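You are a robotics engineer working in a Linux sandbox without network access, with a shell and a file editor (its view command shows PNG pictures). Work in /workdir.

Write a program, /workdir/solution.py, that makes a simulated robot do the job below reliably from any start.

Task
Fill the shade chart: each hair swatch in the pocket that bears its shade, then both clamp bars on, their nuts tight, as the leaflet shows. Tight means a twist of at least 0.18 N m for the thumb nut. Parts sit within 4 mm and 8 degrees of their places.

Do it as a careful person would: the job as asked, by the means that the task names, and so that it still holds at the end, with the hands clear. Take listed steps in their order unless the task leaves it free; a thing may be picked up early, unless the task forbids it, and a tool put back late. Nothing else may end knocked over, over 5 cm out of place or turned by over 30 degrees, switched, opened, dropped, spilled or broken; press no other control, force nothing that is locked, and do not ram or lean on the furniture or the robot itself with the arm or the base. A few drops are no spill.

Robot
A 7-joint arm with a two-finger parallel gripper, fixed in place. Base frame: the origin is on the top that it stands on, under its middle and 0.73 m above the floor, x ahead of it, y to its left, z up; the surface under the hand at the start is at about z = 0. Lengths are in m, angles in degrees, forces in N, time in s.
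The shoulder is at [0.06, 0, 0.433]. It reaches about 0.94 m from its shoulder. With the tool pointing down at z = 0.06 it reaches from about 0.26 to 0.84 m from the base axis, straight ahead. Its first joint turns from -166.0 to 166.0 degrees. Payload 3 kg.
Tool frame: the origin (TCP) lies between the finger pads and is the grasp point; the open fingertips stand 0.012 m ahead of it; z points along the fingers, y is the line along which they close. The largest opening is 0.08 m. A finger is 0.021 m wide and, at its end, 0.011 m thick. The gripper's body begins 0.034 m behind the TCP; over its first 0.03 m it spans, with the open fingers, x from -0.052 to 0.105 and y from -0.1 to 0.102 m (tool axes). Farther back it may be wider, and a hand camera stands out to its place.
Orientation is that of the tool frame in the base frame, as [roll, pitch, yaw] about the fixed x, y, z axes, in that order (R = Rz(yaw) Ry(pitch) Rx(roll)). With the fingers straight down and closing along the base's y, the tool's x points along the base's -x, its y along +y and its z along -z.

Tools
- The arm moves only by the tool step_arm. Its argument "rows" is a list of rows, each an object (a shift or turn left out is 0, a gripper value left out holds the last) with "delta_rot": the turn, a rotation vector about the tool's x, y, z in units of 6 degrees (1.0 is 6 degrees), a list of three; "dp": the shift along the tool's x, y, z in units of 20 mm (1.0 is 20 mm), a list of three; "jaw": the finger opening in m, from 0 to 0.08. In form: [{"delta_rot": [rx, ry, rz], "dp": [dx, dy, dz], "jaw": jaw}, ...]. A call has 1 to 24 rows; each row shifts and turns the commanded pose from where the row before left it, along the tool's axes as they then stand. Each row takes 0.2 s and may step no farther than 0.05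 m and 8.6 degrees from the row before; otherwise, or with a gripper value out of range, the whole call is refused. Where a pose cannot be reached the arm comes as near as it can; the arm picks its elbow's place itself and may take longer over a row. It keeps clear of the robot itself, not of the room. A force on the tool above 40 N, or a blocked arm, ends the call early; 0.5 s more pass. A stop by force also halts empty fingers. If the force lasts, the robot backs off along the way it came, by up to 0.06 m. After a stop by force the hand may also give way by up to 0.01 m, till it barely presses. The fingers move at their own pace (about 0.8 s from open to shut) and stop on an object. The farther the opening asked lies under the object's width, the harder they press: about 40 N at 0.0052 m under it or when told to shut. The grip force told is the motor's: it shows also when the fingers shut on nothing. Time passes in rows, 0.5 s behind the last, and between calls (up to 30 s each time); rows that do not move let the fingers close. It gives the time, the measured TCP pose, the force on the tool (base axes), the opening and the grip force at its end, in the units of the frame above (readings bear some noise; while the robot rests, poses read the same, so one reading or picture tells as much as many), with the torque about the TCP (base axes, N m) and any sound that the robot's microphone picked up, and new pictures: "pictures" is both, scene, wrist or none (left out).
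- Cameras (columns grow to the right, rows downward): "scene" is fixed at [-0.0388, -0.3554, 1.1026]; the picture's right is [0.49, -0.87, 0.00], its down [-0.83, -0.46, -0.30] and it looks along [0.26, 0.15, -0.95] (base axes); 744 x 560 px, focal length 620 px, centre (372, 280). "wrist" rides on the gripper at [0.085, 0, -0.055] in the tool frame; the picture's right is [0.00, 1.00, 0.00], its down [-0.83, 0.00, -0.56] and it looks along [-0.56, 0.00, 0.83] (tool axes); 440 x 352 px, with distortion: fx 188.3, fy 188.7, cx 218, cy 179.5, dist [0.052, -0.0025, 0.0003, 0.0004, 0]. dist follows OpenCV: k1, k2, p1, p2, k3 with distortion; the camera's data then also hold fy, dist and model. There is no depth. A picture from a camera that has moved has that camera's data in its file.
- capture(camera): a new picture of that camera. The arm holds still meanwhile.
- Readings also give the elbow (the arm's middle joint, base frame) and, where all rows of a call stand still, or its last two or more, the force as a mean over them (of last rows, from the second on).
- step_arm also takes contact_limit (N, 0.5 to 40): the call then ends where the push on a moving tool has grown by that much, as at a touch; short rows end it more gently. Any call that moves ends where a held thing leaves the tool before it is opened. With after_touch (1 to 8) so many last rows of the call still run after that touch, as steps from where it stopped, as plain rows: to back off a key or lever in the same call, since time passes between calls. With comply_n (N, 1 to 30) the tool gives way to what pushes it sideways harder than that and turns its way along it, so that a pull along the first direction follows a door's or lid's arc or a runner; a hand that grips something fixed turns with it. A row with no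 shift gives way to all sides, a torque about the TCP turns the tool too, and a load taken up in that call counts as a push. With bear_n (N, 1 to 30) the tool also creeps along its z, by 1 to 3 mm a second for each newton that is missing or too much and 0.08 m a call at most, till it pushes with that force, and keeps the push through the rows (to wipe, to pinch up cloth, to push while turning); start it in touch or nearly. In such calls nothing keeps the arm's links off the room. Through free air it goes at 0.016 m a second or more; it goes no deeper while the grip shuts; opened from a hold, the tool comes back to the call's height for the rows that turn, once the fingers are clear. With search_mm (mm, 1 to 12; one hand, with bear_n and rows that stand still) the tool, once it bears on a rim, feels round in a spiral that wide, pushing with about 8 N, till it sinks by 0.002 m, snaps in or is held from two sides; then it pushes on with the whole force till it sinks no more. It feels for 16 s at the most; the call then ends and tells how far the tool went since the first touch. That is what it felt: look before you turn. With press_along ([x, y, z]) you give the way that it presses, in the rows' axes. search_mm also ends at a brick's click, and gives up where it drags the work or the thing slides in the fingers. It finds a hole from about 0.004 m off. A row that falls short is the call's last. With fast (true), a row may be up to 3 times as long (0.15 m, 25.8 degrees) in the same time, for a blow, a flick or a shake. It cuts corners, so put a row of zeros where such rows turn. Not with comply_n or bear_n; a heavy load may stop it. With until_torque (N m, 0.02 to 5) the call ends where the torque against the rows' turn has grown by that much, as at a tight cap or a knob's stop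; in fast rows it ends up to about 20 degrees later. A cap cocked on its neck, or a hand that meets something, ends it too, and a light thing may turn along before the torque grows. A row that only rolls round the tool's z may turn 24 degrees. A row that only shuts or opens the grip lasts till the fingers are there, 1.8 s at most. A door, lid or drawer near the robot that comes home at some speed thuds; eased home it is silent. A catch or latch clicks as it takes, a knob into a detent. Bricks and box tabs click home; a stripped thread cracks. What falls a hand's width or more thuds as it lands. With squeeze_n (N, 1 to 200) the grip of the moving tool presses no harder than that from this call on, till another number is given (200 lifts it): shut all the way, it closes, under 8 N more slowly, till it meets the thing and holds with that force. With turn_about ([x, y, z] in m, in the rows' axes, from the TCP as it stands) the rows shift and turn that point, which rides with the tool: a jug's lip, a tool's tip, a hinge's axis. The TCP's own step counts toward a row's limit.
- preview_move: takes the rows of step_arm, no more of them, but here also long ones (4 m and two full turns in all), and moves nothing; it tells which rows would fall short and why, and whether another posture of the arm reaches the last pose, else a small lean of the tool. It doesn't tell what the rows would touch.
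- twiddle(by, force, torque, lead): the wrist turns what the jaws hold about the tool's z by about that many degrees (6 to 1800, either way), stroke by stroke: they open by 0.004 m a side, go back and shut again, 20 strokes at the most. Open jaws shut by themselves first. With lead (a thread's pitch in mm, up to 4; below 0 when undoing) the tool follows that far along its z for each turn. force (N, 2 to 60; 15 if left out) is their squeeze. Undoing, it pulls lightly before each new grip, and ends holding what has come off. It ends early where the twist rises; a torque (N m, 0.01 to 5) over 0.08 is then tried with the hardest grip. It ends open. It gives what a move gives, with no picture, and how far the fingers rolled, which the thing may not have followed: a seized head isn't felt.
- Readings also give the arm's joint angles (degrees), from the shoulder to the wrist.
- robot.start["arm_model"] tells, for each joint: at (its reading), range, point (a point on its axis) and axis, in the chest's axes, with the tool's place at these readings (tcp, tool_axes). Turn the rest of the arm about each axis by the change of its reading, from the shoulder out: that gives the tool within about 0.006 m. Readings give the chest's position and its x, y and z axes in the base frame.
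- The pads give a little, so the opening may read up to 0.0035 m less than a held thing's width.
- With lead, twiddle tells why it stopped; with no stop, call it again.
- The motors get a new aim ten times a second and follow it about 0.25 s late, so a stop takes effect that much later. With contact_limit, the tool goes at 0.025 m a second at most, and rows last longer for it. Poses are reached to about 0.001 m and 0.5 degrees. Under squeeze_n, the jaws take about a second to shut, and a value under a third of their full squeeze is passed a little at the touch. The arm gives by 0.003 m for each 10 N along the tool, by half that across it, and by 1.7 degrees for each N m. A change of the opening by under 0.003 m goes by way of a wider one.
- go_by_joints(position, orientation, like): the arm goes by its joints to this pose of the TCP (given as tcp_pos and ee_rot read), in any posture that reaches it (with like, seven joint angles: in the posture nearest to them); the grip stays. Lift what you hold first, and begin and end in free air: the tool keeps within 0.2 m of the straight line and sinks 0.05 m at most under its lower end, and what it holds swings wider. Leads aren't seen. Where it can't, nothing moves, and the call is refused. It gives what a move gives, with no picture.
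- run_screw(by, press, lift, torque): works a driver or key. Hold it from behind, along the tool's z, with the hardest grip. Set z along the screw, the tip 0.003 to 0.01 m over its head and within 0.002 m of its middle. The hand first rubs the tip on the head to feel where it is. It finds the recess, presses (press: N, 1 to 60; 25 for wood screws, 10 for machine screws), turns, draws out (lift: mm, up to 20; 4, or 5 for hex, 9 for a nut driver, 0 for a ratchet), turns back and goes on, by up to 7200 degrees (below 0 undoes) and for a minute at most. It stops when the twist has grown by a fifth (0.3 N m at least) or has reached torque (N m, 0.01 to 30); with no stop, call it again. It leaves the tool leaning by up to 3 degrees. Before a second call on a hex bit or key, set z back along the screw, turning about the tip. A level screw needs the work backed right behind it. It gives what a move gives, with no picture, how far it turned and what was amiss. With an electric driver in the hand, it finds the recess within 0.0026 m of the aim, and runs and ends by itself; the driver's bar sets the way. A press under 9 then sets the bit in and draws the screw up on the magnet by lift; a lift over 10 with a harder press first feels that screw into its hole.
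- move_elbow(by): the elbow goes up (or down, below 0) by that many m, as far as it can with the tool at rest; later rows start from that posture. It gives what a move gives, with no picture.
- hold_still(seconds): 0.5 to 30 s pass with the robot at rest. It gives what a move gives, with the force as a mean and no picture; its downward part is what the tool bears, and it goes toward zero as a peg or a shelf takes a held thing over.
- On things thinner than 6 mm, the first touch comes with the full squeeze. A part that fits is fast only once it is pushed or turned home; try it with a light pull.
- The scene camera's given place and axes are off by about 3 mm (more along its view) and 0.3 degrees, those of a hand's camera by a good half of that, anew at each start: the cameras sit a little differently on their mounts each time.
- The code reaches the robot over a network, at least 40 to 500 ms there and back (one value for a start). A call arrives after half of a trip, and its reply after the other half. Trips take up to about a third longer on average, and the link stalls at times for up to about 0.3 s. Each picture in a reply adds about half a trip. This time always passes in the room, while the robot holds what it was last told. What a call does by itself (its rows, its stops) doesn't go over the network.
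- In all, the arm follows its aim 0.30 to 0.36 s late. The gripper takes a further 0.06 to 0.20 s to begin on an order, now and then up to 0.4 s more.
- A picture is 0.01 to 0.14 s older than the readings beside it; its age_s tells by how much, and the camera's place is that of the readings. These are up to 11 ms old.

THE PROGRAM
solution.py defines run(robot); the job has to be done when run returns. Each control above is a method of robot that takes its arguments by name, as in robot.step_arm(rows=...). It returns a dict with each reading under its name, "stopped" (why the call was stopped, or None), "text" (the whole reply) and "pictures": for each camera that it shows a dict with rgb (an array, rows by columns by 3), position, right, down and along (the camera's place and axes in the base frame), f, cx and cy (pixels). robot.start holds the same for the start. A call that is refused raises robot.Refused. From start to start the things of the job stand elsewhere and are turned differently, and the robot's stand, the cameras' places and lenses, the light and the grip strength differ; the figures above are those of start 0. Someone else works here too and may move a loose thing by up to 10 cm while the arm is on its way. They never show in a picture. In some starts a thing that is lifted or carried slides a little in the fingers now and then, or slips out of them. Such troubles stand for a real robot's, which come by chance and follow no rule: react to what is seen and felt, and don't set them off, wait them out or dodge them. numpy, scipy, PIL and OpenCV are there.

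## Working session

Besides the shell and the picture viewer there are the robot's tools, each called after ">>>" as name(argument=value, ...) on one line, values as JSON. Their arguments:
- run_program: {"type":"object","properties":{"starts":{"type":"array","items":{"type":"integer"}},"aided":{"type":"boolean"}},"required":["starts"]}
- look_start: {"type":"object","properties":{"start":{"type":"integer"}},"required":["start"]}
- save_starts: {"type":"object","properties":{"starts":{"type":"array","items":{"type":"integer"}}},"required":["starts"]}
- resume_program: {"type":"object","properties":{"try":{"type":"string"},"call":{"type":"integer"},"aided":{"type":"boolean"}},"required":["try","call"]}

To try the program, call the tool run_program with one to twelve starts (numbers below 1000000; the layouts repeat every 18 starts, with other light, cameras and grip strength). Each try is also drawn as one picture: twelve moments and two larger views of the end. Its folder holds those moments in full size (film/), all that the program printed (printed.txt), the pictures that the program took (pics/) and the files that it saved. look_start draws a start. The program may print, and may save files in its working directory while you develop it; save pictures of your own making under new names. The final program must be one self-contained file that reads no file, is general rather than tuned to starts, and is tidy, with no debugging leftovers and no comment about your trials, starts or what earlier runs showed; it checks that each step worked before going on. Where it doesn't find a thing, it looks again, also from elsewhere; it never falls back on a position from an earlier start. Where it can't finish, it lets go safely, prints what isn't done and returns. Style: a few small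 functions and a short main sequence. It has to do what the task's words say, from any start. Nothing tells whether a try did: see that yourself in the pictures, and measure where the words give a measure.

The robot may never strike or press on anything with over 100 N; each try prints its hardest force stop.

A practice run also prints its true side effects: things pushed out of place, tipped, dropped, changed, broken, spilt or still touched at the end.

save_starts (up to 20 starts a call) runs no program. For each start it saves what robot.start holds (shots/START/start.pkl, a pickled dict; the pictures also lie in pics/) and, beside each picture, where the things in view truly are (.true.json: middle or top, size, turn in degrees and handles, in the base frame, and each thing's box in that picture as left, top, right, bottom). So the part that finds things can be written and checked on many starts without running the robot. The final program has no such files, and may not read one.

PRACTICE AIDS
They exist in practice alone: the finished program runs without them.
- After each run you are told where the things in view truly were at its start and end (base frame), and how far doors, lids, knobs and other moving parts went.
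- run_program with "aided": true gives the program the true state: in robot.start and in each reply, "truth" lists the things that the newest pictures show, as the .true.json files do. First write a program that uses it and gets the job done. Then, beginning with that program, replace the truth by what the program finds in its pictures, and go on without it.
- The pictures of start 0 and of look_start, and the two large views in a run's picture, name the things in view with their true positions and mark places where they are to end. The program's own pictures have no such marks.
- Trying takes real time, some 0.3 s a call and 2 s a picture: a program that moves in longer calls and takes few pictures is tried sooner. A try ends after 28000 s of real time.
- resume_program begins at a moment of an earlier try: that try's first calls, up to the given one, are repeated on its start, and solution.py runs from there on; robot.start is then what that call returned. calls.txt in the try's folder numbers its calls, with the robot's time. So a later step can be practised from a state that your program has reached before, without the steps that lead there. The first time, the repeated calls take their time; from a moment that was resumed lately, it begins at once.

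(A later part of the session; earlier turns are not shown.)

```bash
cd /workdir/dev; cat src/b_vision.py
```

```text
# ---------------------------------------------------------------- pictures

WHITE, PINK = np.float32([-0.15, -0.08]), np.float32([-0.8, -0.43])


def tool_pose(reply):
    pose = level(*reply['tcp_pos'])
    pose[:3, :3] = Rotation.from_euler('xyz', reply['ee_rot'], degrees=True).as_matrix()
    return pose


def camera_mount(reply):
    """The hand camera's stated pose in the tool frame."""
    lens = reply['pictures']['wrist']
    pose = level(*lens['position'])
    pose[:3, :3] = Rotation.from_matrix(np.column_stack([lens['right'], lens['down'], lens['along']])).as_matrix()
    return between(tool_pose(reply), pose)


def ramp(values, low, high):
    return np.clip((values - low) / (high - low), 0, 1)


class View:
    """A picture of the hand camera. Colours are (log brightness, log green/red, log green/blue)."""

    def __init__(self, reply, mount):
        self.lens = lens = reply['pictures']['wrist']
        self.tool, self.mount = tool_pose(reply), mount
        self.eye = (self.tool @ mount)[:3, 3]
        self.rgb = lens['rgb'].astype(np.float32)
        log = np.log(cv2.GaussianBlur(self.rgb, (0, 0), 0.6) + 4)
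        self.colour = np.dstack([log.mean(2), log[..., 1] - log[..., 0], log[..., 1] - log[..., 2]])
        self.free = 1 - self.cover(self.tool @ fingers(reply['finger_gap']), 3)
        self.free[-20:] = 0

    def pixels(self, points):
        """Columns and rows of points of the room; those behind the camera land far outside."""
        x, y, z = np.moveaxis(placed(np.linalg.inv(self.tool @ self.mount), points), -1, 0)
        z = np.maximum(z, 0.4 * np.hypot(x, y) + 1e-6)
        x, y = x / z, y / z
        k1, k2, p1, p2, k3 = self.lens['dist']
        r = x * x + y * y
        radial = 1 + r * (k1 + r * (k2 + r * k3))
        x, y = (x * radial + 2 * p1 * x * y + p2 * (r + 2 * x * x),
                y * radial + 2 * p2 * x * y + p1 * (r + 2 * y * y))
        return np.stack([self.lens['cx'] + self.lens['f'] * x, self.lens['cy'] + self.lens['fy'] * y], -1)

    def sample(self, image, points):
        """The image's values at a table (rows, columns, 3) of points; 0 outside the picture."""
        return cv2.remap(image, self.pixels(points).astype(np.float32), None, cv2.INTER_LINEAR)

    def cover(self, solids, margin=0):
        """The mask of the pixels that these boxes cover, grown by a margin in pixels."""
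        mask = np.zeros(self.rgb.shape[:2], np.uint8)
        steps = np.linspace(-1, 1, 9) / MM
        for box in solids:
            hull = cv2.convexHull(self.pixels(placed(box, lattice(steps, steps, steps))).round().astype(np.int32))
            cv2.fillConvexPoly(mask, hull, 1)
        return cv2.dilate(mask, np.ones((2 * margin + 1,) * 2, np.uint8)).astype(np.float32)

    def against(self, tint):
        """The colours relative to those of the surface of this tint around each pixel."""
        tinted = self.colour - np.float32([0, *tint])
        tinted[(self.rgb.max(2) > 245) & (self.rgb.min(2) > 150), 1:] = WHITE
        weight = (np.linalg.norm(tinted[..., 1:], axis=2) < 0.05) * self.free

        def spread(image):
            return cv2.GaussianBlur(image, (0, 0), 9) + 0.02 * cv2.blur(image, (121, 121)) + 1e-4 * image.mean()
        tinted[..., 0] -= spread(weight * tinted[..., 0]) / (spread(weight) + 1e-12)
        return tinted


def ground(frame, xs, ys, z):
    """A table of points on a level plane; xs and ys are in m."""
    return placed(frame, np.dstack([*np.meshgrid(xs, ys, indexing='ij'), np.full((len(xs), len(ys)), z)]))


def mosaic(views, images, points):
    """The images laid onto the points, each trusted most right below its camera, and where any shows."""
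    total, weights = 0, 1e-12
    for view, image in zip(views, images):
        ray = points - view.eye
        weight = (view.sample(view.free, points) > 0.99) * (ray[..., 2] ** 2 / (ray ** 2).sum(2)) ** 4
        total, weights = total + weight * view.sample(image, points), weights + weight
    return (total / weights).astype(np.float32), weights > 1e-4


def table_tint(views):
    """The commonest tint around the robot."""
    points = ground(level(), np.arange(0, 0.6, 0.005), np.arange(-0.5, 0.5, 0.005), 0)
    maps = [mosaic(views, [view.colour[..., k].copy() for view in views], points) for k in (1, 2)]
    tints = np.column_stack([image[seen] for image, seen in maps])
    tint = np.median(tints, 0)
    for width in (0.1, 0.05, 0.03):
        tint = np.median(tints[np.linalg.norm(tints - tint, axis=1) < width], 0)
    return tint


def tint_gap(colour, tint):
    return np.linalg.norm(colour[..., 1:] - np.float32(tint), axis=-1)


def off_table(colour):
    return ramp(tint_gap(colour, 0), 0.05, 0.13)


def whiteness(colour):
    return ramp(colour[..., 0], 0.05, 0.35) * ramp(tint_gap(colour, WHITE), 0.2, 0.1) * off_table(colour)


def pinkness(colour):
    return ramp(tint_gap(colour, PINK), 0.6, 0.25)


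def greyness(colour):
    return ramp(colour[..., 0], 0.35, 0) * ramp(tint_gap(colour, WHITE), 0.25, 0.12) * off_table(colour)


def match_level(views, images, template, size, z, headings, centre, reach, cell):
    """Yields (score, pose) of the best place for each heading of a template(x, y) on a plane."""
    xs, ys = (np.arange(-s, s + cell / 2, cell) for s in size)
    pattern = template(*np.meshgrid(xs / MM, ys / MM, indexing='ij')).astype(np.float32)
    span = np.arange(-reach - max(size), reach + max(size), cell)
    image, _ = mosaic(views, images, ground(level(*centre), span, span, z))
    for heading in headings:
        turn = cv2.getRotationMatrix2D((-span[0] / cell,) * 2, -heading, 1)
        scores = cv2.matchTemplate(cv2.warpAffine(image, turn, image.shape), pattern, cv2.TM_CCORR)
        i, j = np.unravel_index(scores.argmax(), scores.shape)
        yield scores[i, j] / pattern[pattern > 0].sum(), level(*centre, 0, heading) @ level(span[i] + size[0], span[j] + size[1])


# ---------------------------------------------------------------- fitting models to edges

def find_edges(view, image, points, tangents, brighter, span, least):
    """Looks across each model edge for the steepest rise of the image toward its brighter side.

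    Gives the points whose edge was found, the pixels found and the edges' normals in the picture.
    """
    pixel = view.pixels(points)
    along, across = (view.pixels(points + 1e-4 * way) - pixel for way in (tangents, brighter))
    normal = along[:, ::-1] * (1, -1) / (np.linalg.norm(along, axis=1, keepdims=True) + 1e-12)
    scale = (normal * across).sum(1, keepdims=True) / 1e-4
    normal *= np.sign(scale)
    steps = np.arange(-16, 16.1, 0.25)
    line = pixel[:, None] + steps[:, None] * normal[:, None]
    where = [line[..., 1], line[..., 0]]
    rise = gaussian_filter1d(map_coordinates(image, where, order=1, mode='nearest'), 2.5, order=1) * 4
    rise[(np.abs(steps) > np.maximum(1.5, span * np.abs(scale))) | (map_coordinates(view.free, where, order=1) < 0.99)] = 0
    best = rise.argmax(1).clip(1, len(steps) - 2)
    left, peak, right = (rise[np.arange(len(best)), best + k] for k in (-1, 0, 1))
    found = (peak > least) & (left > 0) & (right > 0)
    offset = steps[best] + 0.125 * (left - right) / np.minimum(left - 2 * peak + right, -1e-9)
    return found, (pixel + offset[:, None] * normal)[found], normal[found]


def chart_edges():
    """Points on the outlines of the board and of its colour patches, with the way to the white side."""
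    x0, x1, y0, y1, _, z = BOARD
    edges = [(lattice([x0], np.linspace(y0 + 4, y1 - 4, 20), [z]), (1, 0, 0)),
             (lattice([x1], np.linspace(y0 + 4, y1 - 4, 20), [z]), (-1, 0, 0))]
    edges += [(lattice([-110, -100, -90, -80, 15, 25, 75, 85, 95, 105], [y], [z]), (0, -np.sign(y), 0)) for y in (y0, y1)]
    for x, y in POCKETS:
        edges.append((lattice([x + 24], y + np.linspace(-11, 11, 5), [z]), (1, 0, 0)))
        edges += [(lattice([x + 18, x + 21], [y + 15 * side], [z]), (0, side, 0)) for side in (-1, 1)]
    return (np.concatenate([points for points, _ in edges]),
            np.concatenate([np.tile(way, (len(points), 1)) for points, way in edges]))


def fit_chart(views, chart, spans, stiffness):
    """Refines the chart's pose and the camera's seat on its mount; gives both and the share of edges that fit."""
    points, white = chart_edges()
    mount = views[0].mount

    def poses(x):
        return chart @ level(x[0] * MM, x[1] * MM, 0, x[2]), mount @ twist(x[3:6] * MM, x[6:])

    def misfit(x):
        pose, seat = poses(x)
        errors = []
        for view, (found, pixel, normal) in zip(views, seen):
            view.mount = seat
            errors.append(((view.pixels(placed(pose, points[found])) - pixel) * normal).sum(1))
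        return np.concatenate(errors + [stiffness * x[3:6] / 2, stiffness * x[6:] / 0.2])

    x = np.zeros(9)
    for span in spans:
        pose = poses(x)[0]
        way = white @ pose[:3, :3].T
        seen = [find_edges(view, view.rgb.min(2), placed(pose, points), np.cross(way, (0, 0, 1)), way, span, 6)
                for view in views]
        x = least_squares(misfit, x, loss='cauchy', f_scale=0.3).x
    errors = np.abs(misfit(x)[:-6])
    return *poses(x), (errors < 0.5).sum() / max(len(errors), 100)


def find_chart(views, tint):
    """The rough pose of the white board with its two dark rows, and how well it matches."""
    def template(x, y):
        board = (x > BOARD[0]) & (x < BOARD[1]) & (y > BOARD[2]) & (y < BOARD[3])
        dark = np.any([(np.abs(x - px - 8) < 16) & (np.abs(y - py) < 15) for px, py in POCKETS], axis=0)
        return np.where(board, np.where(dark, -1., 1.), -2.)
    images = [whiteness(view.against(tint)) for view in views]
    return max(match_level(views, images, template, (0.148, 0.184), 0.01, range(-90, 91, 2), (0.3, 0), 0.3, 0.004),
               key=lambda match: match[0])


def pocket_shades(views, chart):
    """The colour of the patch at each pocket, relative to the white board beside it."""
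    shades = []
    for x, y in POCKETS:
        patch = placed(chart, lattice([x + 19, x + 20.5], np.linspace(y - 9, y + 9, 5), [10]))[None]
        board = placed(chart, lattice([x + 42, x - 25], np.linspace(y - 9, y + 9, 5), [10]))[None]
        readings = [np.median(view.sample(view.colour, patch)[0], 0) - np.median(view.sample(view.colour, board)[0], 0)
                    for view in views if min(view.sample(view.free, p).min() for p in (patch, board)) > 0.99]
        shades.append(np.median(readings, 0))
    return np.array(shades)


def find_leaflet(views, tint, chart):
    """The pose of the leaflet, from the line on which its front stands behind the chart."""
    def template(x, y):
        return np.where((x > 0) & (np.abs(y) < 210), 1., -1.)
    images = [off_table(view.against(tint)) for view in views]
    headings = heading_of(chart) + np.arange(-30, 31, 2)
    _, foot = max(match_level(views, images, template, (0.016, 0.232), 0, headings, (chart @ level(0.2))[:2, 3], 0.1, 0.004),
                  key=lambda match: match[0])
    return foot @ level(0.097)


# ---------------------------------------------------------------- finding the loose parts

def mirrored(half, z):
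    return np.array([(x, side * y, z) for x, y in half for side in (-1, 1)]) * MM


def ring(radius, z, count=12):
    angles = np.arange(count) * 2 * np.pi / count
    return np.column_stack([radius * np.cos(angles), radius * np.sin(angles), np.full(count, z)]) * MM


LOOP = mirrored([(-20, 4), (-26, 5.5), (-32, 7), (-38, 8.3), (-44, 9), (-50, 8.3), (-55, 6), (-58, 2)], 9)
BY_LOOP = mirrored([(-17, 11), (-25, 14), (-33, 16.5), (-42, 18), (-51, 17.5), (-59, 14.5), (-65, 9), (-68, 3), (-44, 0)], 8)
EDGEWISE = mirrored([(x, 2.5) for x in range(-16, -60, -6)], 20)
BY_EDGEWISE = mirrored([*((x, 12) for x in range(-17, -66, -8)), (-69, 3)], 13)
TAG = lattice([-5.5, 0, 5.5], [-7.5, -4, 0, 4, 7.5], [18])
BY_TAG = np.concatenate([lattice([9], [-7, 0, 7], [18]), lattice([-4, 4], [-12, 12], [17])])
NUT = np.concatenate([ring(5, 18), ring(10, 18), ring(11, 9)])
BY_NUT = ring(15.5, 16, 24)
TIPPED = lattice([-7, 0, 7], [-11, -5, 5, 11], [14])
BY_TIPPED = mirrored([(-12, 2), (-12, 6), (-5, 16), (5, 16), (12, 6), (12, 2)], 24)


def spread_out(places, points):
    """The points of a model at each of several places (x, y, heading)."""
    cos, sin = np.cos(np.radians(places[:, 2:])), np.sin(np.radians(places[:, 2:]))
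    return np.dstack([places[:, :1] + cos * points[:, 0] - sin * points[:, 1],
                      places[:, 1:2] + sin * points[:, 0] + cos * points[:, 1], 0 * cos + points[:, 2]])


def climb(score, places, steps):
    """Moves the best of the places (x, y, heading) uphill on a score, in ever finer steps; gives its score and pose."""
    moves = np.array(list(itertools.product((0, -1, 1, -2, 2), repeat=3))) * steps
    for scale in (1, 1, 0.5, 0.25, 0.1):
        places = places[score(places).argmax()] + scale * moves
    scores = score(places)
    x, y, heading = places[scores.argmax()]
    return scores.max(), level(x, y, 0, heading)


def spots(view, image, z, size):
    """The places on a level plane where the image has a bright spot of about this size."""
    span = np.arange(-1.5, 1.5, 0.006) * view.eye[2]
    points = ground(level(*view.eye[:2]), span, span, z)
    plan, blur = view.sample(image, points), size / 3 / (span[1] - span[0])
    plan = cv2.GaussianBlur(plan, (0, 0), blur) - cv2.GaussianBlur(plan, (0, 0), 3 * blur)
    return points[(plan == maximum_filter(plan, 9)) & (plan > 0.26)][:, :2]


def steepness(view, pose):
    """1 for a thing right below the camera, less for one that is seen at a slant."""
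    ray = view.eye - pose[:3, 3]
    return ray[2] / np.linalg.norm(ray)


def face_of(view, pose, margin=0):
    """The picture of a tag's top in steps of 0.25 mm, with a margin in mm."""
    xs, ys = (np.arange(-half - margin, half + margin + 0.1, 0.25) * MM for half in (5.5, 7.5))
    return view.sample(view.colour, ground(pose, xs, ys, 0.018))[..., 0].copy()


def likeness(view, face, pose, play):
    """How well a tag's print shows within this many mm of the pose, from -1 to 1."""
    return cv2.matchTemplate(face_of(view, pose, play), face, cv2.TM_CCOEFF_NORMED).max()


def ink(view, pose):
    """How much darker than its surroundings the print on a tag's top is."""
    face = face_of(view, pose, -1)
    return np.percentile(cv2.morphologyEx(face, cv2.MORPH_BLACKHAT, np.ones((19, 19))), 90)


def find_swatches(view, colour, hair, white):
    """Swatches: a loop where the hair image is high, lying flat or edgewise at a tag where the white image is."""
    def score(shape, places):
        loop, by_loop, tag, by_tag = (view.sample(image, spread_out(places, points)).mean(1) for image, points in
                                      zip((hair, hair, white, white), (*shape, TAG, BY_TAG)))
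        return np.maximum(loop - 0.7 * by_loop, 0) * np.sqrt(np.maximum(tag - 0.4 * by_tag, 0))

    headings, steps = np.arange(0, 360, 6), (0.0015, 0.0015, 2.5)
    ways = np.column_stack([np.cos(np.radians(headings)), np.sin(np.radians(headings))])
    for spot in (*spots(view, white, 0.016, 0.016)[:, None] + 0 * ways, *spots(view, hair, 0.009, 0.03)[:, None] + 0.042 * ways):
        places = np.column_stack([spot, headings])
        for loop, by_loop, quarters in ((LOOP, BY_LOOP, 2), (EDGEWISE, BY_EDGEWISE, 1)):
            if score((loop, by_loop), places).max() > 0.15:
                best, pose = climb(partial(score, (loop, by_loop)), places, steps)
                printed = ink(view, pose) > 0.1
                shown = view.sample(view.free, placed(pose, [*BY_TAG, *BY_LOOP])[None]).mean() > 0.85
                if shown and (best > 0.45 if loop is LOOP else best > 0.6 and not printed):
                    shade = np.median(view.sample(colour, placed(pose, loop)[None])[0], 0)
                    yield Part('swatch', pose, best * steepness(view, pose), shade, quarters=0 if printed else quarters)


def find_nuts(view, grey):
    """Nuts: round patches of the grey image, with a hole if they are upside down, or square ones if they are tipped."""
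    def score(inside, outline, places):
        around = spread_out(places, outline)
        around[..., 2] *= ((around[..., :2] - places[:, None, :2]) * (view.eye[:2] - places[:, None, :2])).sum(2) < 0
        return view.sample(grey, spread_out(places, inside)).mean(1) - view.sample(grey, around).mean(1)

    for x, y in spots(view, grey, 0.012, 0.024):
        places = np.array([(x, y, heading) for heading in range(0, 180, 10)])
        standing, pose = climb(partial(score, NUT, BY_NUT), places[:1], (0.0015, 0.0015, 0))
        tipped, tipped_pose = climb(partial(score, TIPPED, BY_TIPPED), places, (0.0015, 0.0015, 4))
        hole, rim = (view.sample(view.colour, placed(pose, ring(radius, 18))[None])[..., 0].mean() for radius in (1.5, 6))
        if standing > 0.6 and view.sample(view.free, placed(pose, BY_NUT)[None]).min() > 0.99:
            best, pose, quarters = (tipped, tipped_pose, 1) if tipped > standing else (standing, pose, 2 * (rim - hole > 0.25))
            yield Part('nut', pose, best * steepness(view, pose), quarters=quarters)


def find_bars(views, images, centre, reach):
    """The long pink strips within reach of a centre, the best first."""
    def template(x, y):
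        return np.where((np.abs(x) < 153) & (np.abs(y) < 8), 1., np.where(np.abs(x) < 153, -0.3, -2.))
    matches = match_level(views, images, template, (0.162, 0.018), 0.01, np.arange(-90, 90, 1.5), centre, reach, 0.003)
    score, pose = max(matches, key=lambda match: match[0])
    if score < 0.5:
        return []
    bar = Part('bar', pose, score)
    return [bar] + find_bars(views, [image * (1 - view.cover(bar.boxes(), 3)) for view, image in zip(views, images)], centre, reach)


def distinct(parts):
    """The first of each group of sightings that lie on one another; a dark loop can pass for a nut, so nuts give way."""
    kept = []
    for part in sorted(parts, key=lambda part: part.kind == 'nut'):
        if all(clearance(part.boxes(), other.boxes()) > -0.007 for other in kept if (other.kind == 'bar') == (part.kind == 'bar')):
            kept.append(part)
    return kept


def slide(view, kind, pose, reach):
    """How far along its x a part lies from the pose, by the tag's or nut's far edge or the bar's hole; else None."""
    if kind == 'swatch':
        image, inside, outside = -view.colour[..., 1], *(lattice([x], np.linspace(-6, 6, 25), [18]) for x in (6.5, 8.1))
    elif kind == 'nut':
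        image, inside, outside = -view.colour[..., 0], *(np.roll(ring(radius, 18, 72), 6, 0)[:13] for radius in (11.1, 12.5))
    else:
        image, inside, outside = -view.colour[..., 0], *(ring(radius, 12, 24) for radius in (2.4, 4.3))
    shifts = np.arange(-reach, reach, 0.0001)
    places = np.column_stack([pose[:2, 3] + shifts[:, None] * pose[:2, 0], np.full(len(shifts), heading_of(pose))])
    inside, outside = (spread_out(places, points + (0, 0, pose[2, 3])) for points in (inside, outside))
    step = gaussian_filter1d((view.sample(image, inside) - view.sample(image, outside)).mean(1), 3)
    step *= view.sample(view.free, outside).mean(1) > 0.5
    return shifts[step.argmax()] if step.max() > 0.04 and 0 < step.argmax() < len(shifts) - 1 else None


def bar_sits(view, tint, pose):
    """Whether a bar shows at this pose, with both of its ends in their places."""
    pink = pinkness(view.against(tint))
    shares = [[view.sample(pink, placed(pose, lattice([end * x], [-5, 0, 5], [12]))[None]).mean() for x in (150, 156.5)] for end in (-1, 1)]
    note('ends', np.round(shares, 2).tolist())  #DBG
    return all(inside - outside > 0.4 for inside, outside in shares)


def refit_bar(view, tint, bar):
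    """The bar as a close view shows it, by its sides and its middle hole; None if these don't show."""
    colour, along = view.against(tint), np.linspace(-80, 80, 21)
    pink = pinkness(colour) * view.free

    def sides(places):
        return (view.sample(pink, spread_out(places, lattice(along, [-6.5, 6.5], [12]))).mean(1)
                - view.sample(pink, spread_out(places, lattice(along, [-10, 10], [11]))).mean(1))
    score, pose = climb(sides, np.array([[*bar.pose[:2, 3], heading_of(bar.pose)]]), (0.002, 0.002, 1))
    shift = slide(view, 'bar', pose, 0.025) if score > 0.35 else None
    return None if shift is None else Part('bar', pose @ level(shift), score)
```

```bash
cd /workdir/dev; cat src/c_motion.py src/d_bench.py
```

```text
# ---------------------------------------------------------------- moving

PLENTY = 0.006
TRAVEL = np.array([0.006, 1, 1, 0.004, 0.004])


class Setback(Exception):
    """A step did not come off; the text says what was seen or felt."""


def polar(pose):
    """A hand pose as a station round the shoulder: (azimuth, radius, height, roll, lean)."""
    x, y = pose[:2, 3] - SHOULDER[:2]
    azimuth, heading = np.degrees(np.arctan2(y, x)), heading_of(pose)
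    forward, _, up = level(heading=-heading)[:3, :3] @ pose[:3, 2]
    return np.array([azimuth, np.hypot(x, y), pose[2, 3], MID_ROLL + wrapped(heading - azimuth - MID_ROLL),
                     np.degrees(np.arctan2(-forward, -up))])


def from_polar(azimuth, radius, z, roll, lean):
    x, y = SHOULDER[:2] + radius * np.array([np.cos(np.radians(azimuth)), np.sin(np.radians(azimuth))])
    return hand_pose(x, y, z, azimuth + roll, lean)


def travel(start, goal):
    """About how far the hand's outer parts move between two stations."""
    return np.linalg.norm((goal - start) * TRAVEL)


def sweep(start, goal):
    """The poses of a move between two stations, easing in and out."""
    azimuth, radius, z, roll, lean = goal - start
    rows = max(np.linalg.norm([np.radians(azimuth) * max(start[1], goal[1]), radius, z]) / 0.04,
               np.hypot(azimuth + roll, lean) / 8)
    pace = np.r_[0.5, np.ones(max(0, int(np.ceil(rows - 1.1)))), 0.5, 0.1]
    return [from_polar(*start + share * (goal - start)) for share in np.cumsum(pace) / pace.sum()]


def line(start, goal, stride):
    """The poses of a straight move."""
    step = between(start, goal)
    count = int(max(np.linalg.norm(step[:3, 3]) / stride, np.linalg.norm(turn_of(step)) / 8) + 0.999)
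    return [start @ twist(step[:3, 3] * k / count, turn_of(step) * k / count) for k in range(1, count + 1)]


def advance(start, goal, free):
    """The last free station on the direct way from one station to another."""
    for station in np.linspace(start, goal, int(travel(start, goal) / 0.012) + 2)[1:]:
        if not free(station):
            return start
        start = station
    return goal


def straightened(way, free):
    """The way without the corners that it can do without."""
    if len(way) < 3:
        return way
    last = next(k for k in range(len(way) - 1, 0, -1) if k == 1 or advance(way[0], way[k], free) is way[k])
    return [way[0], *straightened(way[last:], free)]


def plain_ways(start, goal, free):
    """Yields the direct way between two stations and those by one corner near the robot, as far as they are free."""
    middle = (start + goal) / 2
    for corner in ([], *([np.r_[middle[0], 0.32, z, middle[3:]]] for z in (middle[2], 0.16, 0.24))):
        way = [start, *corner, goal]
        if all(advance(first, second, free) is second for first, second in zip(way, way[1:])):
            yield way


def detours(start, goal, free):
    """Yields free ways between two stations: two trees grow from the ends toward random stations until they meet."""
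    chance, trees = np.random.default_rng(0), ([[start]], [[goal]])
    low = np.min([start, goal, (180, 0.25, 0.06, 180, 0)], axis=0) - (20, 0, 0, 40, 0)
    high = np.max([start, goal, (-180, 0.45, 0.25, -180, 35)], axis=0) + (20, 0, 0, 40, 0)
    for turn in range(600):
        target = start + chance.random() * (goal - start) + chance.normal(size=5) * min(0.04 + 0.004 * turn, 0.15) / TRAVEL
        target = target.clip(low, high)
        for tree in trees[::(-1) ** turn]:
            way = min(tree, key=lambda way: travel(way[-1], target))
            end = advance(way[-1], target, free)
            tree.append([*way, end])
            met, target = end is target, end
        if met:
            way, trees = straightened(trees[0][-1] + trees[1][-1][-2::-1], free), ([[start]], [[goal]])
            yield way


def roomiest(options, slack):
    """The first option with plenty of slack, else the one with the most; None if there is no room at all."""
    best, most = None, 0
    for option in options:
        found = slack(option)
        if found > most:
            best, most = option, found
        if most >= PLENTY:
            break
    return best


class Arm:
    """Keeps track of the commanded pose, so that moves can be given as poses in the base frame."""

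    def __init__(self, robot):
        self.robot = robot
        self.take(robot.start)

    def take(self, reply, aim=None):
        self.reply, self.pose, self.gap = reply, tool_pose(reply), reply['finger_gap']
        self.aim = self.pose if aim is None else aim

    def rows(self, poses):
        """The rows through the poses, in steps that the robot takes without rounding, and where they end."""
        aim, rows = self.aim, []
        for pose in poses:
            step = between(aim, pose)
            shift, turn = step[:3, 3].round(4), turn_of(step).round(2)
            aim = aim @ twist(shift, turn)
            rows.append({'dp': (shift / 0.02).tolist(), 'delta_rot': (turn / 6).tolist()})
        return rows, aim

    def follow(self, poses, jaw=None, picture=False, **options):
        """Runs through the poses; tells whether the hand got to the last one."""
        for first in range(0, len(poses), 24):
            rows, aim = self.rows(poses[first:first + 24])
            if jaw is not None and first == 0:
                rows[0]['jaw'] = float(jaw)
            if picture and first + 24 >= len(poses):
                options['pictures'] = 'wrist'
            reply = self.robot.step_arm(rows=rows, **options)
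            error = between(aim, tool_pose(reply))
            arrived = not (reply['stopped'] or any('out of reach' in key for key in reply)
                           or np.linalg.norm(error[:3, 3]) > 0.012 or np.linalg.norm(turn_of(error)) > 4)
            self.take(reply, aim if arrived else None)
            if not arrived:
                return False
        return True

    def reaches(self, poses):
        """Whether the arm could run through the poses."""
        rows, _ = self.rows(poses[::-(len(poses) // 23 + 1)][::-1])
        return 'every row is in reach' in self.robot.preview_move(rows=rows)['text']

    def raise_elbow(self):
        """Sets the elbow upright again if it has strayed to one side."""
        (x, y), (u, v) = (place[:2] - SHOULDER[:2] for place in (placed(self.pose, (0, 0, -0.207)), np.array(self.reply['elbow'])))
        if abs(x * v - y * u) > 0.05 * np.hypot(x, y):
            self.take(self.robot.move_elbow(by=0.15), self.aim)

    def grip(self, opening, picture=False, **options):
        self.follow([self.aim] * 2, opening, picture, **options)

    def trim(self, goal):
        """Shifts the hand till it reads the goal's place; the small error of its turn stays."""
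        for gain in (1, 0.5):
            error = goal[:3, 3] - self.pose[:3, 3]
            if np.linalg.norm(error) < 0.0004:
                break
            self.follow([level(*gain * error) @ self.aim] * 2)
        self.aim = level(*goal[:3, 3] - self.aim[:3, 3]) @ self.aim

    def lower(self, z, force, stride=0.003):
        """Goes straight down to a height, or till it meets this force."""
        self.follow(line(self.aim, raised(self.aim, z - self.aim[2, 3]), stride), contact_limit=force)

    def feel_in(self, width, force):
        """Feels round on a rim, in a spiral this wide in mm, till the held part sinks in."""
        self.take(self.robot.step_arm(rows=[{}] * 4, bear_n=force, search_mm=width, press_along=(-self.aim[2, :3]).tolist()))


# ---------------------------------------------------------------- the bench

OPEN_AIR = 0.07
LOOP_TO_PATCH = np.array([0.3, -0.12, -0.07])
OVER_CHART = ((0.06, 0, 0.17, 0, 20), (0, 0.08, 0.1, 90, 15), (0.05, 0.07, 0.085, 0, 15),
              (-0.02, 0, 0.09, 0, 15), (0.05, -0.07, 0.085, 0, 15), (0, -0.08, 0.1, -90, 15))
ARCS = ((0.42, 80), (0.3, 125), (0.54, 110))


def shade_gap(colour, shade):
    return np.linalg.norm((colour - shade - LOOP_TO_PATCH) * (0.4, 1, 1))


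class Bench:
    """The arm, and what is known of the things around it."""

    def __init__(self, robot):
        self.arm = Arm(robot)
        self.mount = camera_mount(robot.start)
        self.tint = self.table = self.chart = self.held = None
        self.board = self.leaflet = NOTHING
        self.loose, self.empty, self.filled = [], [], []

    def low_things(self, but=None):
        return np.concatenate([self.board, solids(part for part in self.loose + self.filled if part is not but)])

    def load(self):
        return NOTHING if self.held is None else self.held.boxes()

    def slack(self, pose, opening, load=NOTHING, passing=False):
        """The room to spare at a hand pose; below 0 the hand cannot be there.

        Only in passing must the fingers and their load keep off the low things too.
        """
        x, y, z = placed(np.linalg.inv(pose), SHOULDER)
        wrist = np.hypot(np.hypot(x, y) - 0.088, z + 0.207) - 0.216
        whole = pose @ np.concatenate([HAND, fingers(opening), load])
        low = np.concatenate([self.low_things(), CLUTTER if passing else TABLE])
        return min(PLENTY, wrist, (ROLL_RANGE - abs(polar(pose)[3] - MID_ROLL)) * MM,
                   clearance(whole, STAND) - 0.009, clearance(whole, self.leaflet) - 0.015,
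                   clearance(forearm(pose), self.leaflet),
                   clearance(whole if passing else pose @ HAND, low) - 0.002)

    def way_up(self, pose, opening, load=NOTHING):
        """The best pose straight above a low one for moving off, at most in the open air, and its slack."""
        lowest = min(corners(box)[:, 2].min() for box in pose @ np.concatenate([fingers(opening), load]))
        least = min(self.slack(pose, opening, load), 0) - 0.001
        tops = itertools.takewhile(lambda top: self.slack(top, opening, load) > least,
                                   (raised(pose, rise) for rise in np.arange(0, max(OPEN_AIR - lowest, 0) + 0.004, 0.005)))
        return max(((top, self.slack(top, opening, load, True)) for top in tops), key=lambda found: (found[1], found[0][2, 3]))

    def access(self, pose, opening, load=NOTHING):
        """The slack for coming to a low pose and leaving it."""
        here = self.slack(pose, opening, load)
        return here if here < 0 else min(here, self.way_up(pose, opening, load)[1])

    def plan(self, goal, opening):
        """The poses up from where the hand is, and those from there across and down to the goal."""
        arm, load = self.arm, self.load()
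        tops = self.way_up(arm.aim, arm.gap, load), self.way_up(goal, opening, load)
        ends = [polar(top) for top, _ in tops]

        def free(station):
            need = min(PLENTY, *(slack + 0.1 * travel(end, station) for end, (_, slack) in zip(ends, tops)))
            return self.slack(from_polar(*station), opening, load, True) > need - 0.001
        up, down = line(arm.aim, tops[0][0], 0.02), [*line(tops[1][0], goal, 0.02), goal]
        ways = itertools.chain(plain_ways(*ends, free), detours(*ends, free)) if tops[1][1] > -0.002 else []
        for way in itertools.islice(ways, 8):
            across = [pose for leg in zip(way, way[1:]) for pose in sweep(*leg)]
            if arm.reaches(up + across + down):
                note('go', len(up), len(across), len(way), polar(goal).round(3))  #DBG
                return up, across + down
        raise Setback('there is no room to get there')

    def go(self, goal, opening=None, picture=False):
        """Takes the hand up, across and down to the goal; it opens on the way across."""
        arm = self.arm
        up, on = self.plan(goal, arm.gap if opening is None else opening)
        arrived = arm.follow(up + on, None, picture) if opening is None else arm.follow(up) and arm.follow(on, opening, picture)
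        self.check_hold()
        if not arrived:
            raise Setback(f'the arm did not get there: {arm.reply["stopped"]}')

    def check_hold(self):
        if self.held is not None and self.arm.gap < 0.008:
            self.held = None
            raise Setback('it has slipped out of the fingers')

    def view(self):
        return View(self.arm.reply, self.mount)

    def look(self, pose):
        self.go(pose, picture=True)
        view = self.view()
        self.arm.raise_elbow()
        return view

    def look_from(self, poses):
        """The views from those of the poses that the hand can get to."""
        views = []
        for pose in poses:
            if self.slack(pose, self.arm.gap, passing=True) > 0:
                with suppress(Setback):
                    views.append(self.look(pose))
        return views

    def look_around(self, radius, spread):
        """Views of the table from an arc above everything on it."""
        azimuths = np.linspace(-spread, spread, 6) * (1 if polar(self.arm.aim)[0] < 0 else -1)
        return self.look_from(from_polar(azimuth, radius, 0.31, 0, 25) for azimuth in azimuths)

    def look_over_chart(self):
        return self.look_from(self.chart @ hand_pose(*where) for where in OVER_CHART)

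    def sightings(self, views, bars=None):
        """The loose parts in the views; the bars are searched for unless they are given."""
        fixed = np.concatenate([self.board, self.leaflet, STAND, solids(self.filled)])
        colours = [view.against(self.tint) for view in views]
        masks = [view.free * (1 - view.cover(fixed, 1)) for view in views]
        if bars is None:
            bars = find_bars(views, [pinkness(colour) * mask for colour, mask in zip(colours, masks)], (0.3, 0), 0.4)
        parts = []
        for view, colour, mask in zip(views, colours, masks):
            mask, white = mask * (1 - view.cover(solids(bars))), whiteness(colour)
            parts += find_swatches(view, colour, off_table(colour) * (1 - white) * mask, white * mask)
            parts += find_nuts(view, greyness(colour) * mask)
        return bars + distinct(sorted((part for part in parts if part.score > 0.42), key=lambda part: -part.score))

    def search(self, seat):
        """Finds the loose parts anew, from more and more places until the one for this seat shows."""
        views = []
        for arc in ARCS:
            views += self.look_around(*arc)
            self.loose = self.sightings(views)
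            if self.part_for(seat):
                return

    def locate_chart(self):
        """Finds the chart and the leaflet, and calibrates the camera on the chart; gives the views taken."""
        views = []
        for arc in ARCS:
            views += self.look_around(*arc)
            self.tint = table_tint(views)
            score, chart = find_chart(views, self.tint)
            if score > 0.3:
                self.chart, self.mount, _ = fit_chart(views, chart, (0.006, 0.004, 0.002), 1)
                self.board, self.leaflet = self.chart @ CHART, find_leaflet(views, self.tint, self.chart) @ LEAFLET
                close = self.look_over_chart()
                self.chart, self.mount, share = fit_chart(views + close, self.chart, (0.004, 0.003, 0.002, 0.0015), 0.3)
                note('chart', self.chart[:2, 3] * 1e3, heading_of(self.chart), share, len(close))  #DBG
                if share > 0.6:
                    return views, close
        raise Setback('the chart is not to be seen')

    def study(self):
        """Finds the chart, its seats with their shades, and the loose parts."""
        arm = self.arm
        arm.follow([arm.aim, *line(arm.aim, raised(arm.aim, max(0.31 - arm.aim[2, 3], 0)), 0.03)], 0)
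        views, close = self.locate_chart()
        self.board = self.chart @ CHART
        self.loose = self.sightings(views)
        spots = [placed(part.pose, lattice([-30, 30], [-30, 30], [0])) for part in self.loose]
        self.table = Delaunay(np.concatenate([corners(self.board[0]), *spots])[:, :2])
        shades = pocket_shades(views + close, self.chart)
        self.empty = [Part('swatch', self.chart @ level(x * MM, y * MM, 0.01), colour=shade, name=f'swatch {k + 1}')
                      for k, ((x, y), shade) in enumerate(zip(POCKETS, shades))]
        self.empty += [Part(kind, self.chart @ level(x * MM, 0, z, 90), name=f'{row} {kind}')
                       for kind, z in (('bar', 0.029), ('nut', 0.041)) for x, row in zip(ROWS, ('far', 'near'))]

    def part_for(self, seat):
        """The loose part that belongs in a seat, or None."""
        parts = [part for part in self.loose if part.kind == seat.kind]
        if seat.kind != 'swatch' or not parts:
            return min(parts, key=lambda part: apart(part.pose, seat.pose), default=None)
        seats = [other for other in self.empty if other.kind == 'swatch']
        gaps = np.array([[shade_gap(part.colour, other.colour) for other in seats] for part in parts])
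        for i, j in zip(*linear_sum_assignment(np.minimum(gaps, 0.6) ** 2)):
            if seats[j] is seat and gaps[i, j] < 0.5:
                return parts[i]
        return None
```

```bash
cd /workdir/dev; cat src/e_job.py
```

```text
# ---------------------------------------------------------------- picking up and setting down

@dataclass(eq=False)
class Grip:
    """A hand pose in a part's frame, the opening to come with and the part's width between the fingers."""
    pose: np.ndarray
    opening: float
    width: float


def tips(x, height, heading, lean):
    """The hand pose whose lowest fingertip corner stands at this height; lengths in mm."""
    angle = np.radians(lean)
    return hand_pose(x * MM, 0, (height + 12 * np.cos(angle) + 10.5 * abs(np.sin(angle))) * MM, heading, lean)


LEANS = (0, 15, 30, -15, -30)
FITTING = {'swatch': [Grip(tips(x, height, 0, lean), opening, 0.018) for opening in (0.03, 0.024)
                      for lean, x, height in ((20, 13, 5.2), (25, 12.3, 5.5), (30, 11.7, 6), (10, 14, 5.8), (38, 10.3, 7.5))],
           'bar': [Grip(tips(x, 2, 0, lean), 0.028, 0.016) for x in (0, 30, 60, 90) for lean in (10, 20, 30, 40)],
           'nut': [Grip(tips(0, 3.5, 0, lean), opening, 0.026) for opening in (0.04, 0.033) for lean in (20, 30, 10, 40)]}
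MOVING = {'swatch': [Grip(tips(x, height, heading, lean), opening, width) for x, height, headings, opening, width in (
              (0, 6, (0, 180), 0.027, 0.018), (-28, 3, (90, -90), 0.08, 0.07),
              (0, 13.5, (0, 180), 0.025, 0.018), (-44, 3, (0, 180), 0.036, 0.027)) for lean in LEANS for heading in headings],
          'bar': [Grip(tips(x, 2, 0, lean), 0.028, 0.016) for x in (0, 30, -30, 60, -60, 90, -90) for lean in (0, 20, 40)],
          'nut': [Grip(tips(0, height, 0, lean), 0.035, 0.026) for height in (4, 13) for lean in LEANS]}
ROLLING = {'swatch': [Grip(tips(-28, 3, heading, -25), 0.08, 0.07) for heading in (90, -90)],
           'nut': [Grip(tips(0, 4, 0, -25), 0.042, 0.026)]}
TURNS = {'swatch': [0], 'bar': [0, 180], 'nut': range(0, 360, 15)}


def turned(part, grip):
    """The poses in which a part looks the same, those with the least roll of the hand first."""
    turns = (0, 180) if (part.kind, part.quarters) == ('nut', 1) else TURNS[part.kind]
    return sorted((part.pose @ level(heading=turn) for turn in turns), key=lambda pose: abs(polar(pose @ grip.pose)[3]))


def grip_slack(bench, pose, grip, others):
    """The room for gripping a part at this pose, between the other things."""
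    room = 3 * clearance(pose @ grip.pose @ fingers(grip.opening), others) - 0.002
    return room if room < 0 else min(room, bench.access(pose @ grip.pose, grip.opening))


def choose_grip(bench, part, grips):
    """The grip with the most room and the part's pose for it, or None; grips come with the room they have elsewhere."""
    others = bench.low_things(but=part)
    options = ((grip, pose, room) for grip, room in grips if room > 0 for pose in turned(part, grip))
    best = roomiest(options, lambda option: min(option[2], grip_slack(bench, option[1], option[0], others)))
    return best and best[:2]


def pick(bench, part, grip, pose):
    """Grips a part that lies at the pose."""
    arm, goal = bench.arm, pose @ grip.pose
    bench.go(raised(goal, 0.018), grip.opening)
    arm.trim(raised(goal, 0.018))
    arm.lower(goal[2, 3], 5, 0.005)
    if arm.pose[2, 3] > goal[2, 3] + 0.0025:
        raise Setback('the fingers met something on the way down')
    arm.grip(0, picture=True, squeeze_n=200)
    width = arm.gap
    note('gripped', width)  #DBG
    if abs(width - grip.width + 0.001) > 0.003:
        arm.grip(grip.opening)
        raise Setback(f'the fingers closed to {width / MM:.0f} mm')
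    lying = level(*arm.pose[:2, 3], pose[2, 3], heading_of(arm.pose) - heading_of(grip.pose)) @ level(-grip.pose[0, 3])
    bench.loose.remove(part)
    bench.held = Part(part.kind, between(arm.pose, lying), colour=part.colour)


def measure_hold(bench):
    """Finds where between the fingers the part has been gripped, and keeps the picture of its top."""
    held, view = bench.held, bench.view()
    shift = slide(view, held.kind, view.tool @ held.pose, 0.004)
    note('slide', None if shift is None else shift * 1e3, truth_gap(Part(held.kind, view.tool @ held.pose @ level(shift or 0))))  #DBG
    if shift is None:
        raise Setback('its edge does not show between the fingers')
    held.pose = held.pose @ level(shift)
    held.face = face_of(view, view.tool @ held.pose)


def release(bench):
    """Opens just enough to let go, and gives the part that was held."""
    part, bench.held = bench.held, None
    bench.arm.grip(min(bench.arm.gap + 0.0045, 0.08))
    return part


def free_spots(bench):
    """Places on the table with their headings, those near the hand and pointing away from the robot first."""
    spots = [(from_polar(azimuth, radius, 0, 0, 0)[:2, 3], azimuth, turn) for azimuth in range(-120, 121, 3)
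             for radius in np.arange(0.3, 0.55, 0.025) for turn in range(-90, 91, 30)]
    spots.sort(key=lambda spot: np.linalg.norm(spot[0] - bench.arm.pose[:2, 3]) + 0.001 * abs(spot[2]))
    return (level(*place, 0, azimuth + turn) for place, azimuth, turn in spots if bench.table.find_simplex(place) >= 0)


def park(bench, next_grip=None, roll=0):
    """Sets the held part down where the next grip has room, rolled by an angle about the line between the fingers."""
    arm, held, low = bench.arm, bench.held, bench.low_things()
    axis = level(z=0.009, heading=heading_of(np.linalg.inv(held.pose)))
    hold = Grip(axis @ twist(turn=(0, roll, 0)) @ np.linalg.inv(held.pose @ axis), min(arm.gap + 0.005, 0.08), arm.gap)

    def slack(spot):
        room = clearance(spot @ SHAPES[held.kind], low) - 0.01
        for grip in (next_grip or FITTING[held.kind][0], hold):
            room = room if room < 0 else min(room, grip_slack(bench, spot, grip, low))
        return room if room < 0 else min(room, bench.access(spot @ hold.pose, hold.opening, bench.load()))
    spot = roomiest(free_spots(bench), slack)
    if spot is None:
        raise Setback('there is no room to set it down')
    bench.go(raised(spot @ hold.pose, 0.025))
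    arm.lower(arm.aim[2, 3] - 0.03, 3)
    bench.check_hold()
    part = release(bench)
    part.pose = spot
    bench.loose.append(part)
    return part


def anywhere(grips):
    return [(grip, PLENTY) for grip in grips]


def make_room(bench, part, next_grip=None):
    """Moves a part that is hard to get at to a free spot, or else the neighbour that is in the way."""
    for other in sorted(bench.loose, key=lambda other: (other is not part, clearance(other.boxes(), part.boxes())))[:3]:
        found = choose_grip(bench, other, anywhere(MOVING[other.kind]))
        if found:
            note('move', other.kind, MOVING[other.kind].index(found[0]), other is part)  #DBG
            pick(bench, other, *found)
            return park(bench, next_grip if other is part else None)
    raise Setback('there is no room for the fingers')


def set_upright(bench, part):
    """Rolls a part that lies on its side or its top, a quarter turn at a time."""
    found = choose_grip(bench, part, anywhere(ROLLING[part.kind]))
    if not found:
        return make_room(bench, part, ROLLING[part.kind][0])
    grip, pose = found
    for _ in range(part.quarters):
        pick(bench, part, grip, pose)
        part = park(bench, grip, 80)
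        pose = part.pose


# ---------------------------------------------------------------- fitting

HOVER = {'swatch': 0.024, 'bar': 0.032, 'nut': 0.022}
DEPTH = {'swatch': 0.0012, 'bar': 0.0015, 'nut': 0.008}


def look_at(bench, part):
    """Looks at a part from close by, and gives it as it lies now."""
    azimuth, radius = polar(part.pose @ hand_pose(0, 0, 0, 0))[:2]
    heading = heading_of(turned(part, FITTING[part.kind][0])[0])
    spot = part.pose[:2, 3]
    viewpoints = [level(*spot, 0, heading) @ hand_pose(0.04, 0, 0.1, 0, 15),
                  from_polar(azimuth, max(radius + 0.06, 0.34), 0.1, 0, 30),
                  *(level(*spot, 0, azimuth + roll) @ hand_pose(0.02, 0, z, 0, 0) for z in (0.12, 0.2) for roll in (0, 90, -90, 180))]
    for pose in itertools.islice((pose for pose in viewpoints if bench.slack(pose, 0.04, passing=True) >= PLENTY), 2):
        view = bench.look(pose)
        bars = [refit_bar(view, bench.tint, other) or other for other in bench.loose if other.kind == 'bar']
        seen = [other for other in bench.sightings([view], bars) if other not in bench.loose
                and (other.kind == 'bar' or apart(other.pose, part.pose) < 0.09)]
        bench.loose = distinct(seen + bench.loose)
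        for other in seen:
            if other.kind == part.kind and apart(other.pose, part.pose) < 0.02:
                note('seen', other.kind, other.pose[:2, 3] * 1e3, heading_of(other.pose), other.score, truth_gap(other))  #DBG
                return other
    raise Setback('it does not lie where it was seen')


def seat_for(bench, seat, grip, pose):
    """The hand pose that puts a part, held at this pose in the hand, in its seat, and the room there."""
    load = pose @ SHAPES[seat.kind]

    def slack(goal):
        room = bench.slack(goal, grip.width + 0.005, load)
        return room if room < 0 else min(room, bench.access(raised(goal, HOVER[seat.kind]), grip.width, load))
    goal = roomiest((place @ np.linalg.inv(pose) for place in turned(seat, grip)[:5]), slack)
    return goal, -1 if goal is None else slack(goal)


def insert(bench, seat, grip):
    """Carries the held part to its seat and puts it in."""
    arm, held = bench.arm, bench.held
    goal, _ = seat_for(bench, seat, grip, held.pose)
    if goal is None:
        raise Setback('there is no room at its place')
    above = raised(goal, HOVER[seat.kind])
    view = bench.look(above)
    note('carried', arm.gap, likeness(view, held.face, view.tool @ held.pose, 0.5), likeness(view, held.face, view.tool @ held.pose, 6))  #DBG
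    if seat.kind == 'swatch' and likeness(view, held.face, view.tool @ held.pose, 0.5) < 0.5:
        raise Setback('it has shifted between the fingers')
    arm.trim(above)
    bench.check_hold()
    arm.lower(goal[2, 3] - 0.002, 10)
    bench.check_hold()
    note('lowered', (arm.pose[:3, 3] - goal[:3, 3]) @ bench.chart[:3, :3] * 1e3, arm.reply['wrist_force'])  #DBG
    if arm.pose[2, 3] > goal[2, 3] + DEPTH[seat.kind]:
        arm.feel_in(4, 10)
        note('felt', (arm.pose[:3, 3] - goal[:3, 3]) @ bench.chart[:3, :3] * 1e3, arm.reply['stopped'][:60])  #DBG
    if arm.pose[2, 3] > goal[2, 3] + DEPTH[seat.kind] + 0.001:
        raise Setback('it did not go in')


def check_seat(bench, seat, grip):
    """Lets go of the part in the seat and looks at it; one that does not sit right is gripped again."""
    arm, part = bench.arm, release(bench)
    pose = arm.pose @ part.pose
    part.pose = level(*pose[:2, 3], seat.pose[2, 3], heading_of(pose))
    if seat.kind == 'swatch':
        view = bench.look(bench.way_up(arm.aim, arm.gap)[0])
        note('sits', likeness(view, part.face, seat.pose, 2), likeness(view, part.face, seat.pose, 6))  #DBG
        sits = likeness(view, part.face, seat.pose, 2) > 0.4
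    else:
        sits = bar_sits(bench.look(bench.chart @ hand_pose(*OVER_CHART[0])), bench.tint, seat.pose)
    if not sits:
        bench.loose.append(part)
        pick(bench, part, grip, part.pose)
        raise Setback('it does not sit right')


def attempt(bench, seat):
    """One go at a seat; tells whether it is filled now, or whether its part was only made ready."""
    part = bench.part_for(seat) and look_at(bench, bench.part_for(seat))
    if part is None:
        raise Setback('it is not to be seen')
    if seat.kind == 'swatch' and part is not bench.part_for(seat):
        return False
    if part.quarters:
        set_upright(bench, part)
        return False
    grips = ((grip, seat_for(bench, seat, grip, np.linalg.inv(grip.pose))[1]) for grip in FITTING[part.kind])
    found = choose_grip(bench, part, grips)
    if not found:
        make_room(bench, part)
        return False
    note('grip', FITTING[part.kind].index(found[0]), polar(found[0].pose)[4], found[0].pose[0, 3], found[0].opening)  #DBG
    pick(bench, part, *found)
    measure_hold(bench)
    insert(bench, seat, found[0])
    if seat.kind == 'nut':
        release(bench)
    else:
        check_seat(bench, seat, found[0])
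    return True


def fill(bench, seats):
    """Brings the right parts to the seats. After a setback, a seat waits till the others have had their turn."""
    waiting, lost_track = list(seats), False
    for _ in range(3 * len(seats) + 10):
        seat = waiting[0]
        note('=====', seat.name)  #DBG
        try:
            if bench.held is not None:
                park(bench)
            if lost_track:
                bench.search(seat)
                lost_track = False
            if attempt(bench, seat):
                bench.empty.remove(seat)
                bench.filled.append(waiting.pop(0))
        except Setback as setback:
            print(f'{seat.name}: {setback}')
            note('SETBACK', seat.name, setback)  #DBG
            waiting, lost_track = waiting[1:] + [seat], lost_track or bench.held is None
        if not waiting:
            return
    raise Setback(f'{waiting[0].name} could not be fitted')


# ---------------------------------------------------------------- tightening

TIGHT = 0.3
LEAST_TURN, USUAL_TURN, MOST_TURN = 1400, 2400, 4000


def on_nut(seat, heading, lean):
    return level(*seat.pose[:3, 3], heading) @ tips(0, 4.5, 0, lean)


def stroke_range(bench, seat, lean):
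    """The hand's headings between which it can swing round a nut at this lean."""
    azimuth = polar(seat.pose @ hand_pose(0, 0, 0, 0))[0]

    def fits(way, angle):
        return bench.slack(on_nut(seat, azimuth + way * angle, lean), 0.036) > 0.002
    return [azimuth + way * max(itertools.takewhile(partial(fits, way), range(0, 91, 5)), default=0) for way in (1, -1)]


def swing(arm, seat, lean, heading, step):
    """The poses of a swing round the nut from where the hand is; the first stands still, for the fingers to move."""
    now = heading_of(arm.aim)
    now = polar(arm.aim)[0] + wrapped(now - polar(arm.aim)[0])
    return [arm.aim, *(on_nut(seat, at, lean) for at in np.linspace(now, heading, int(abs(heading - now) / step) + 2)[1:])]


def pull_tight(arm, poses):
    """Turns the nut on step by step with the hardest grip; tells whether it came to bear the twist that is tight."""
    idle, before = arm.reply['ft_torque'][2], 0
    arm.grip(0, squeeze_n=200)
    for pose in poses:
        arm.follow([pose])
        borne = arm.reply['ft_torque'][2] - idle
        note('twist', round(borne, 2))  #DBG
        if min(before, borne) > TIGHT:
            return True
        before = borne
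    return False


def tighten(bench, seat):
    """Screws a nut that stands on its stud down, by strokes about the stud's axis with a light grip, and pulls it tight."""
    arm = bench.arm
    lean, first, last = max(((lean, *stroke_range(bench, seat, lean)) for lean in (0, 10, 20, 30, 40)),
                            key=lambda stroke: stroke[1] - stroke[2] - 2 * stroke[0])
    note('range', lean, first, last)  #DBG
    to, middle = partial(swing, arm, seat, lean), (first + last) / 2
    arm.follow([arm.aim, *line(arm.aim, on_nut(seat, middle, lean), 0.003)], 0.036)
    arm.trim(on_nut(seat, middle, lean))
    turned, resists, tight = 0, False, False
    while not tight and turned < MOST_TURN and first > last:
        arm.follow(to(first, 20), 0.035, fast=True)
        if resists or turned > USUAL_TURN:
            tight, resists = pull_tight(arm, to(last, 3)[1:21]), False
        else:
            resists = not arm.follow(to(last, 8), 0, squeeze_n=12, until_torque=0.13)
        turned += wrapped(first - heading_of(arm.aim) - 90) + 90
        note('stroke', round(turned), resists, tight, arm.gap)  #DBG
        if arm.gap < 0.02:
            break
    arm.follow(to(middle, 8), 0.035)
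    if not tight or turned < LEAST_TURN:
        raise Setback(f'the {seat.name} ' + ('is stuck before it is down' if tight else 'does not get tight'))


# ---------------------------------------------------------------- the job

def withdraw(bench):
    """Sets down what the hand still holds, and takes the hand clear of everything."""
    arm = bench.arm
    with suppress(Setback):
        if bench.held is not None:
            park(bench)
    if bench.held is not None:
        arm.lower(0.02, 3)
        release(bench)
    with suppress(Setback):
        bench.go(from_polar(polar(arm.aim)[0], 0.38, 0.3, 0, 0))


def run(robot):
    bench, tightened = Bench(robot), []
    try:
        bench.study()
        seats = list(bench.empty)
        for step in (seats[:6], seats[6:12], seats[12:14]):
            fill(bench, step)
            bench.look_over_chart()  #DBG
        for seat in seats[14:]:
            fill(bench, [seat])
            tighten(bench, seat)
            tightened.append(seat)
        print('The chart is filled, both bars are on and both nuts are tight.')
    except (Setback, robot.Refused) as trouble:
        missing = ', '.join(seat.name for seat in bench.empty) if bench.empty or bench.filled else 'all parts'
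        print(f'Not done, because {trouble}. Not fitted: {missing or "none"}. Nuts not tight: {2 - len(tightened)}.')
    withdraw(bench)
```

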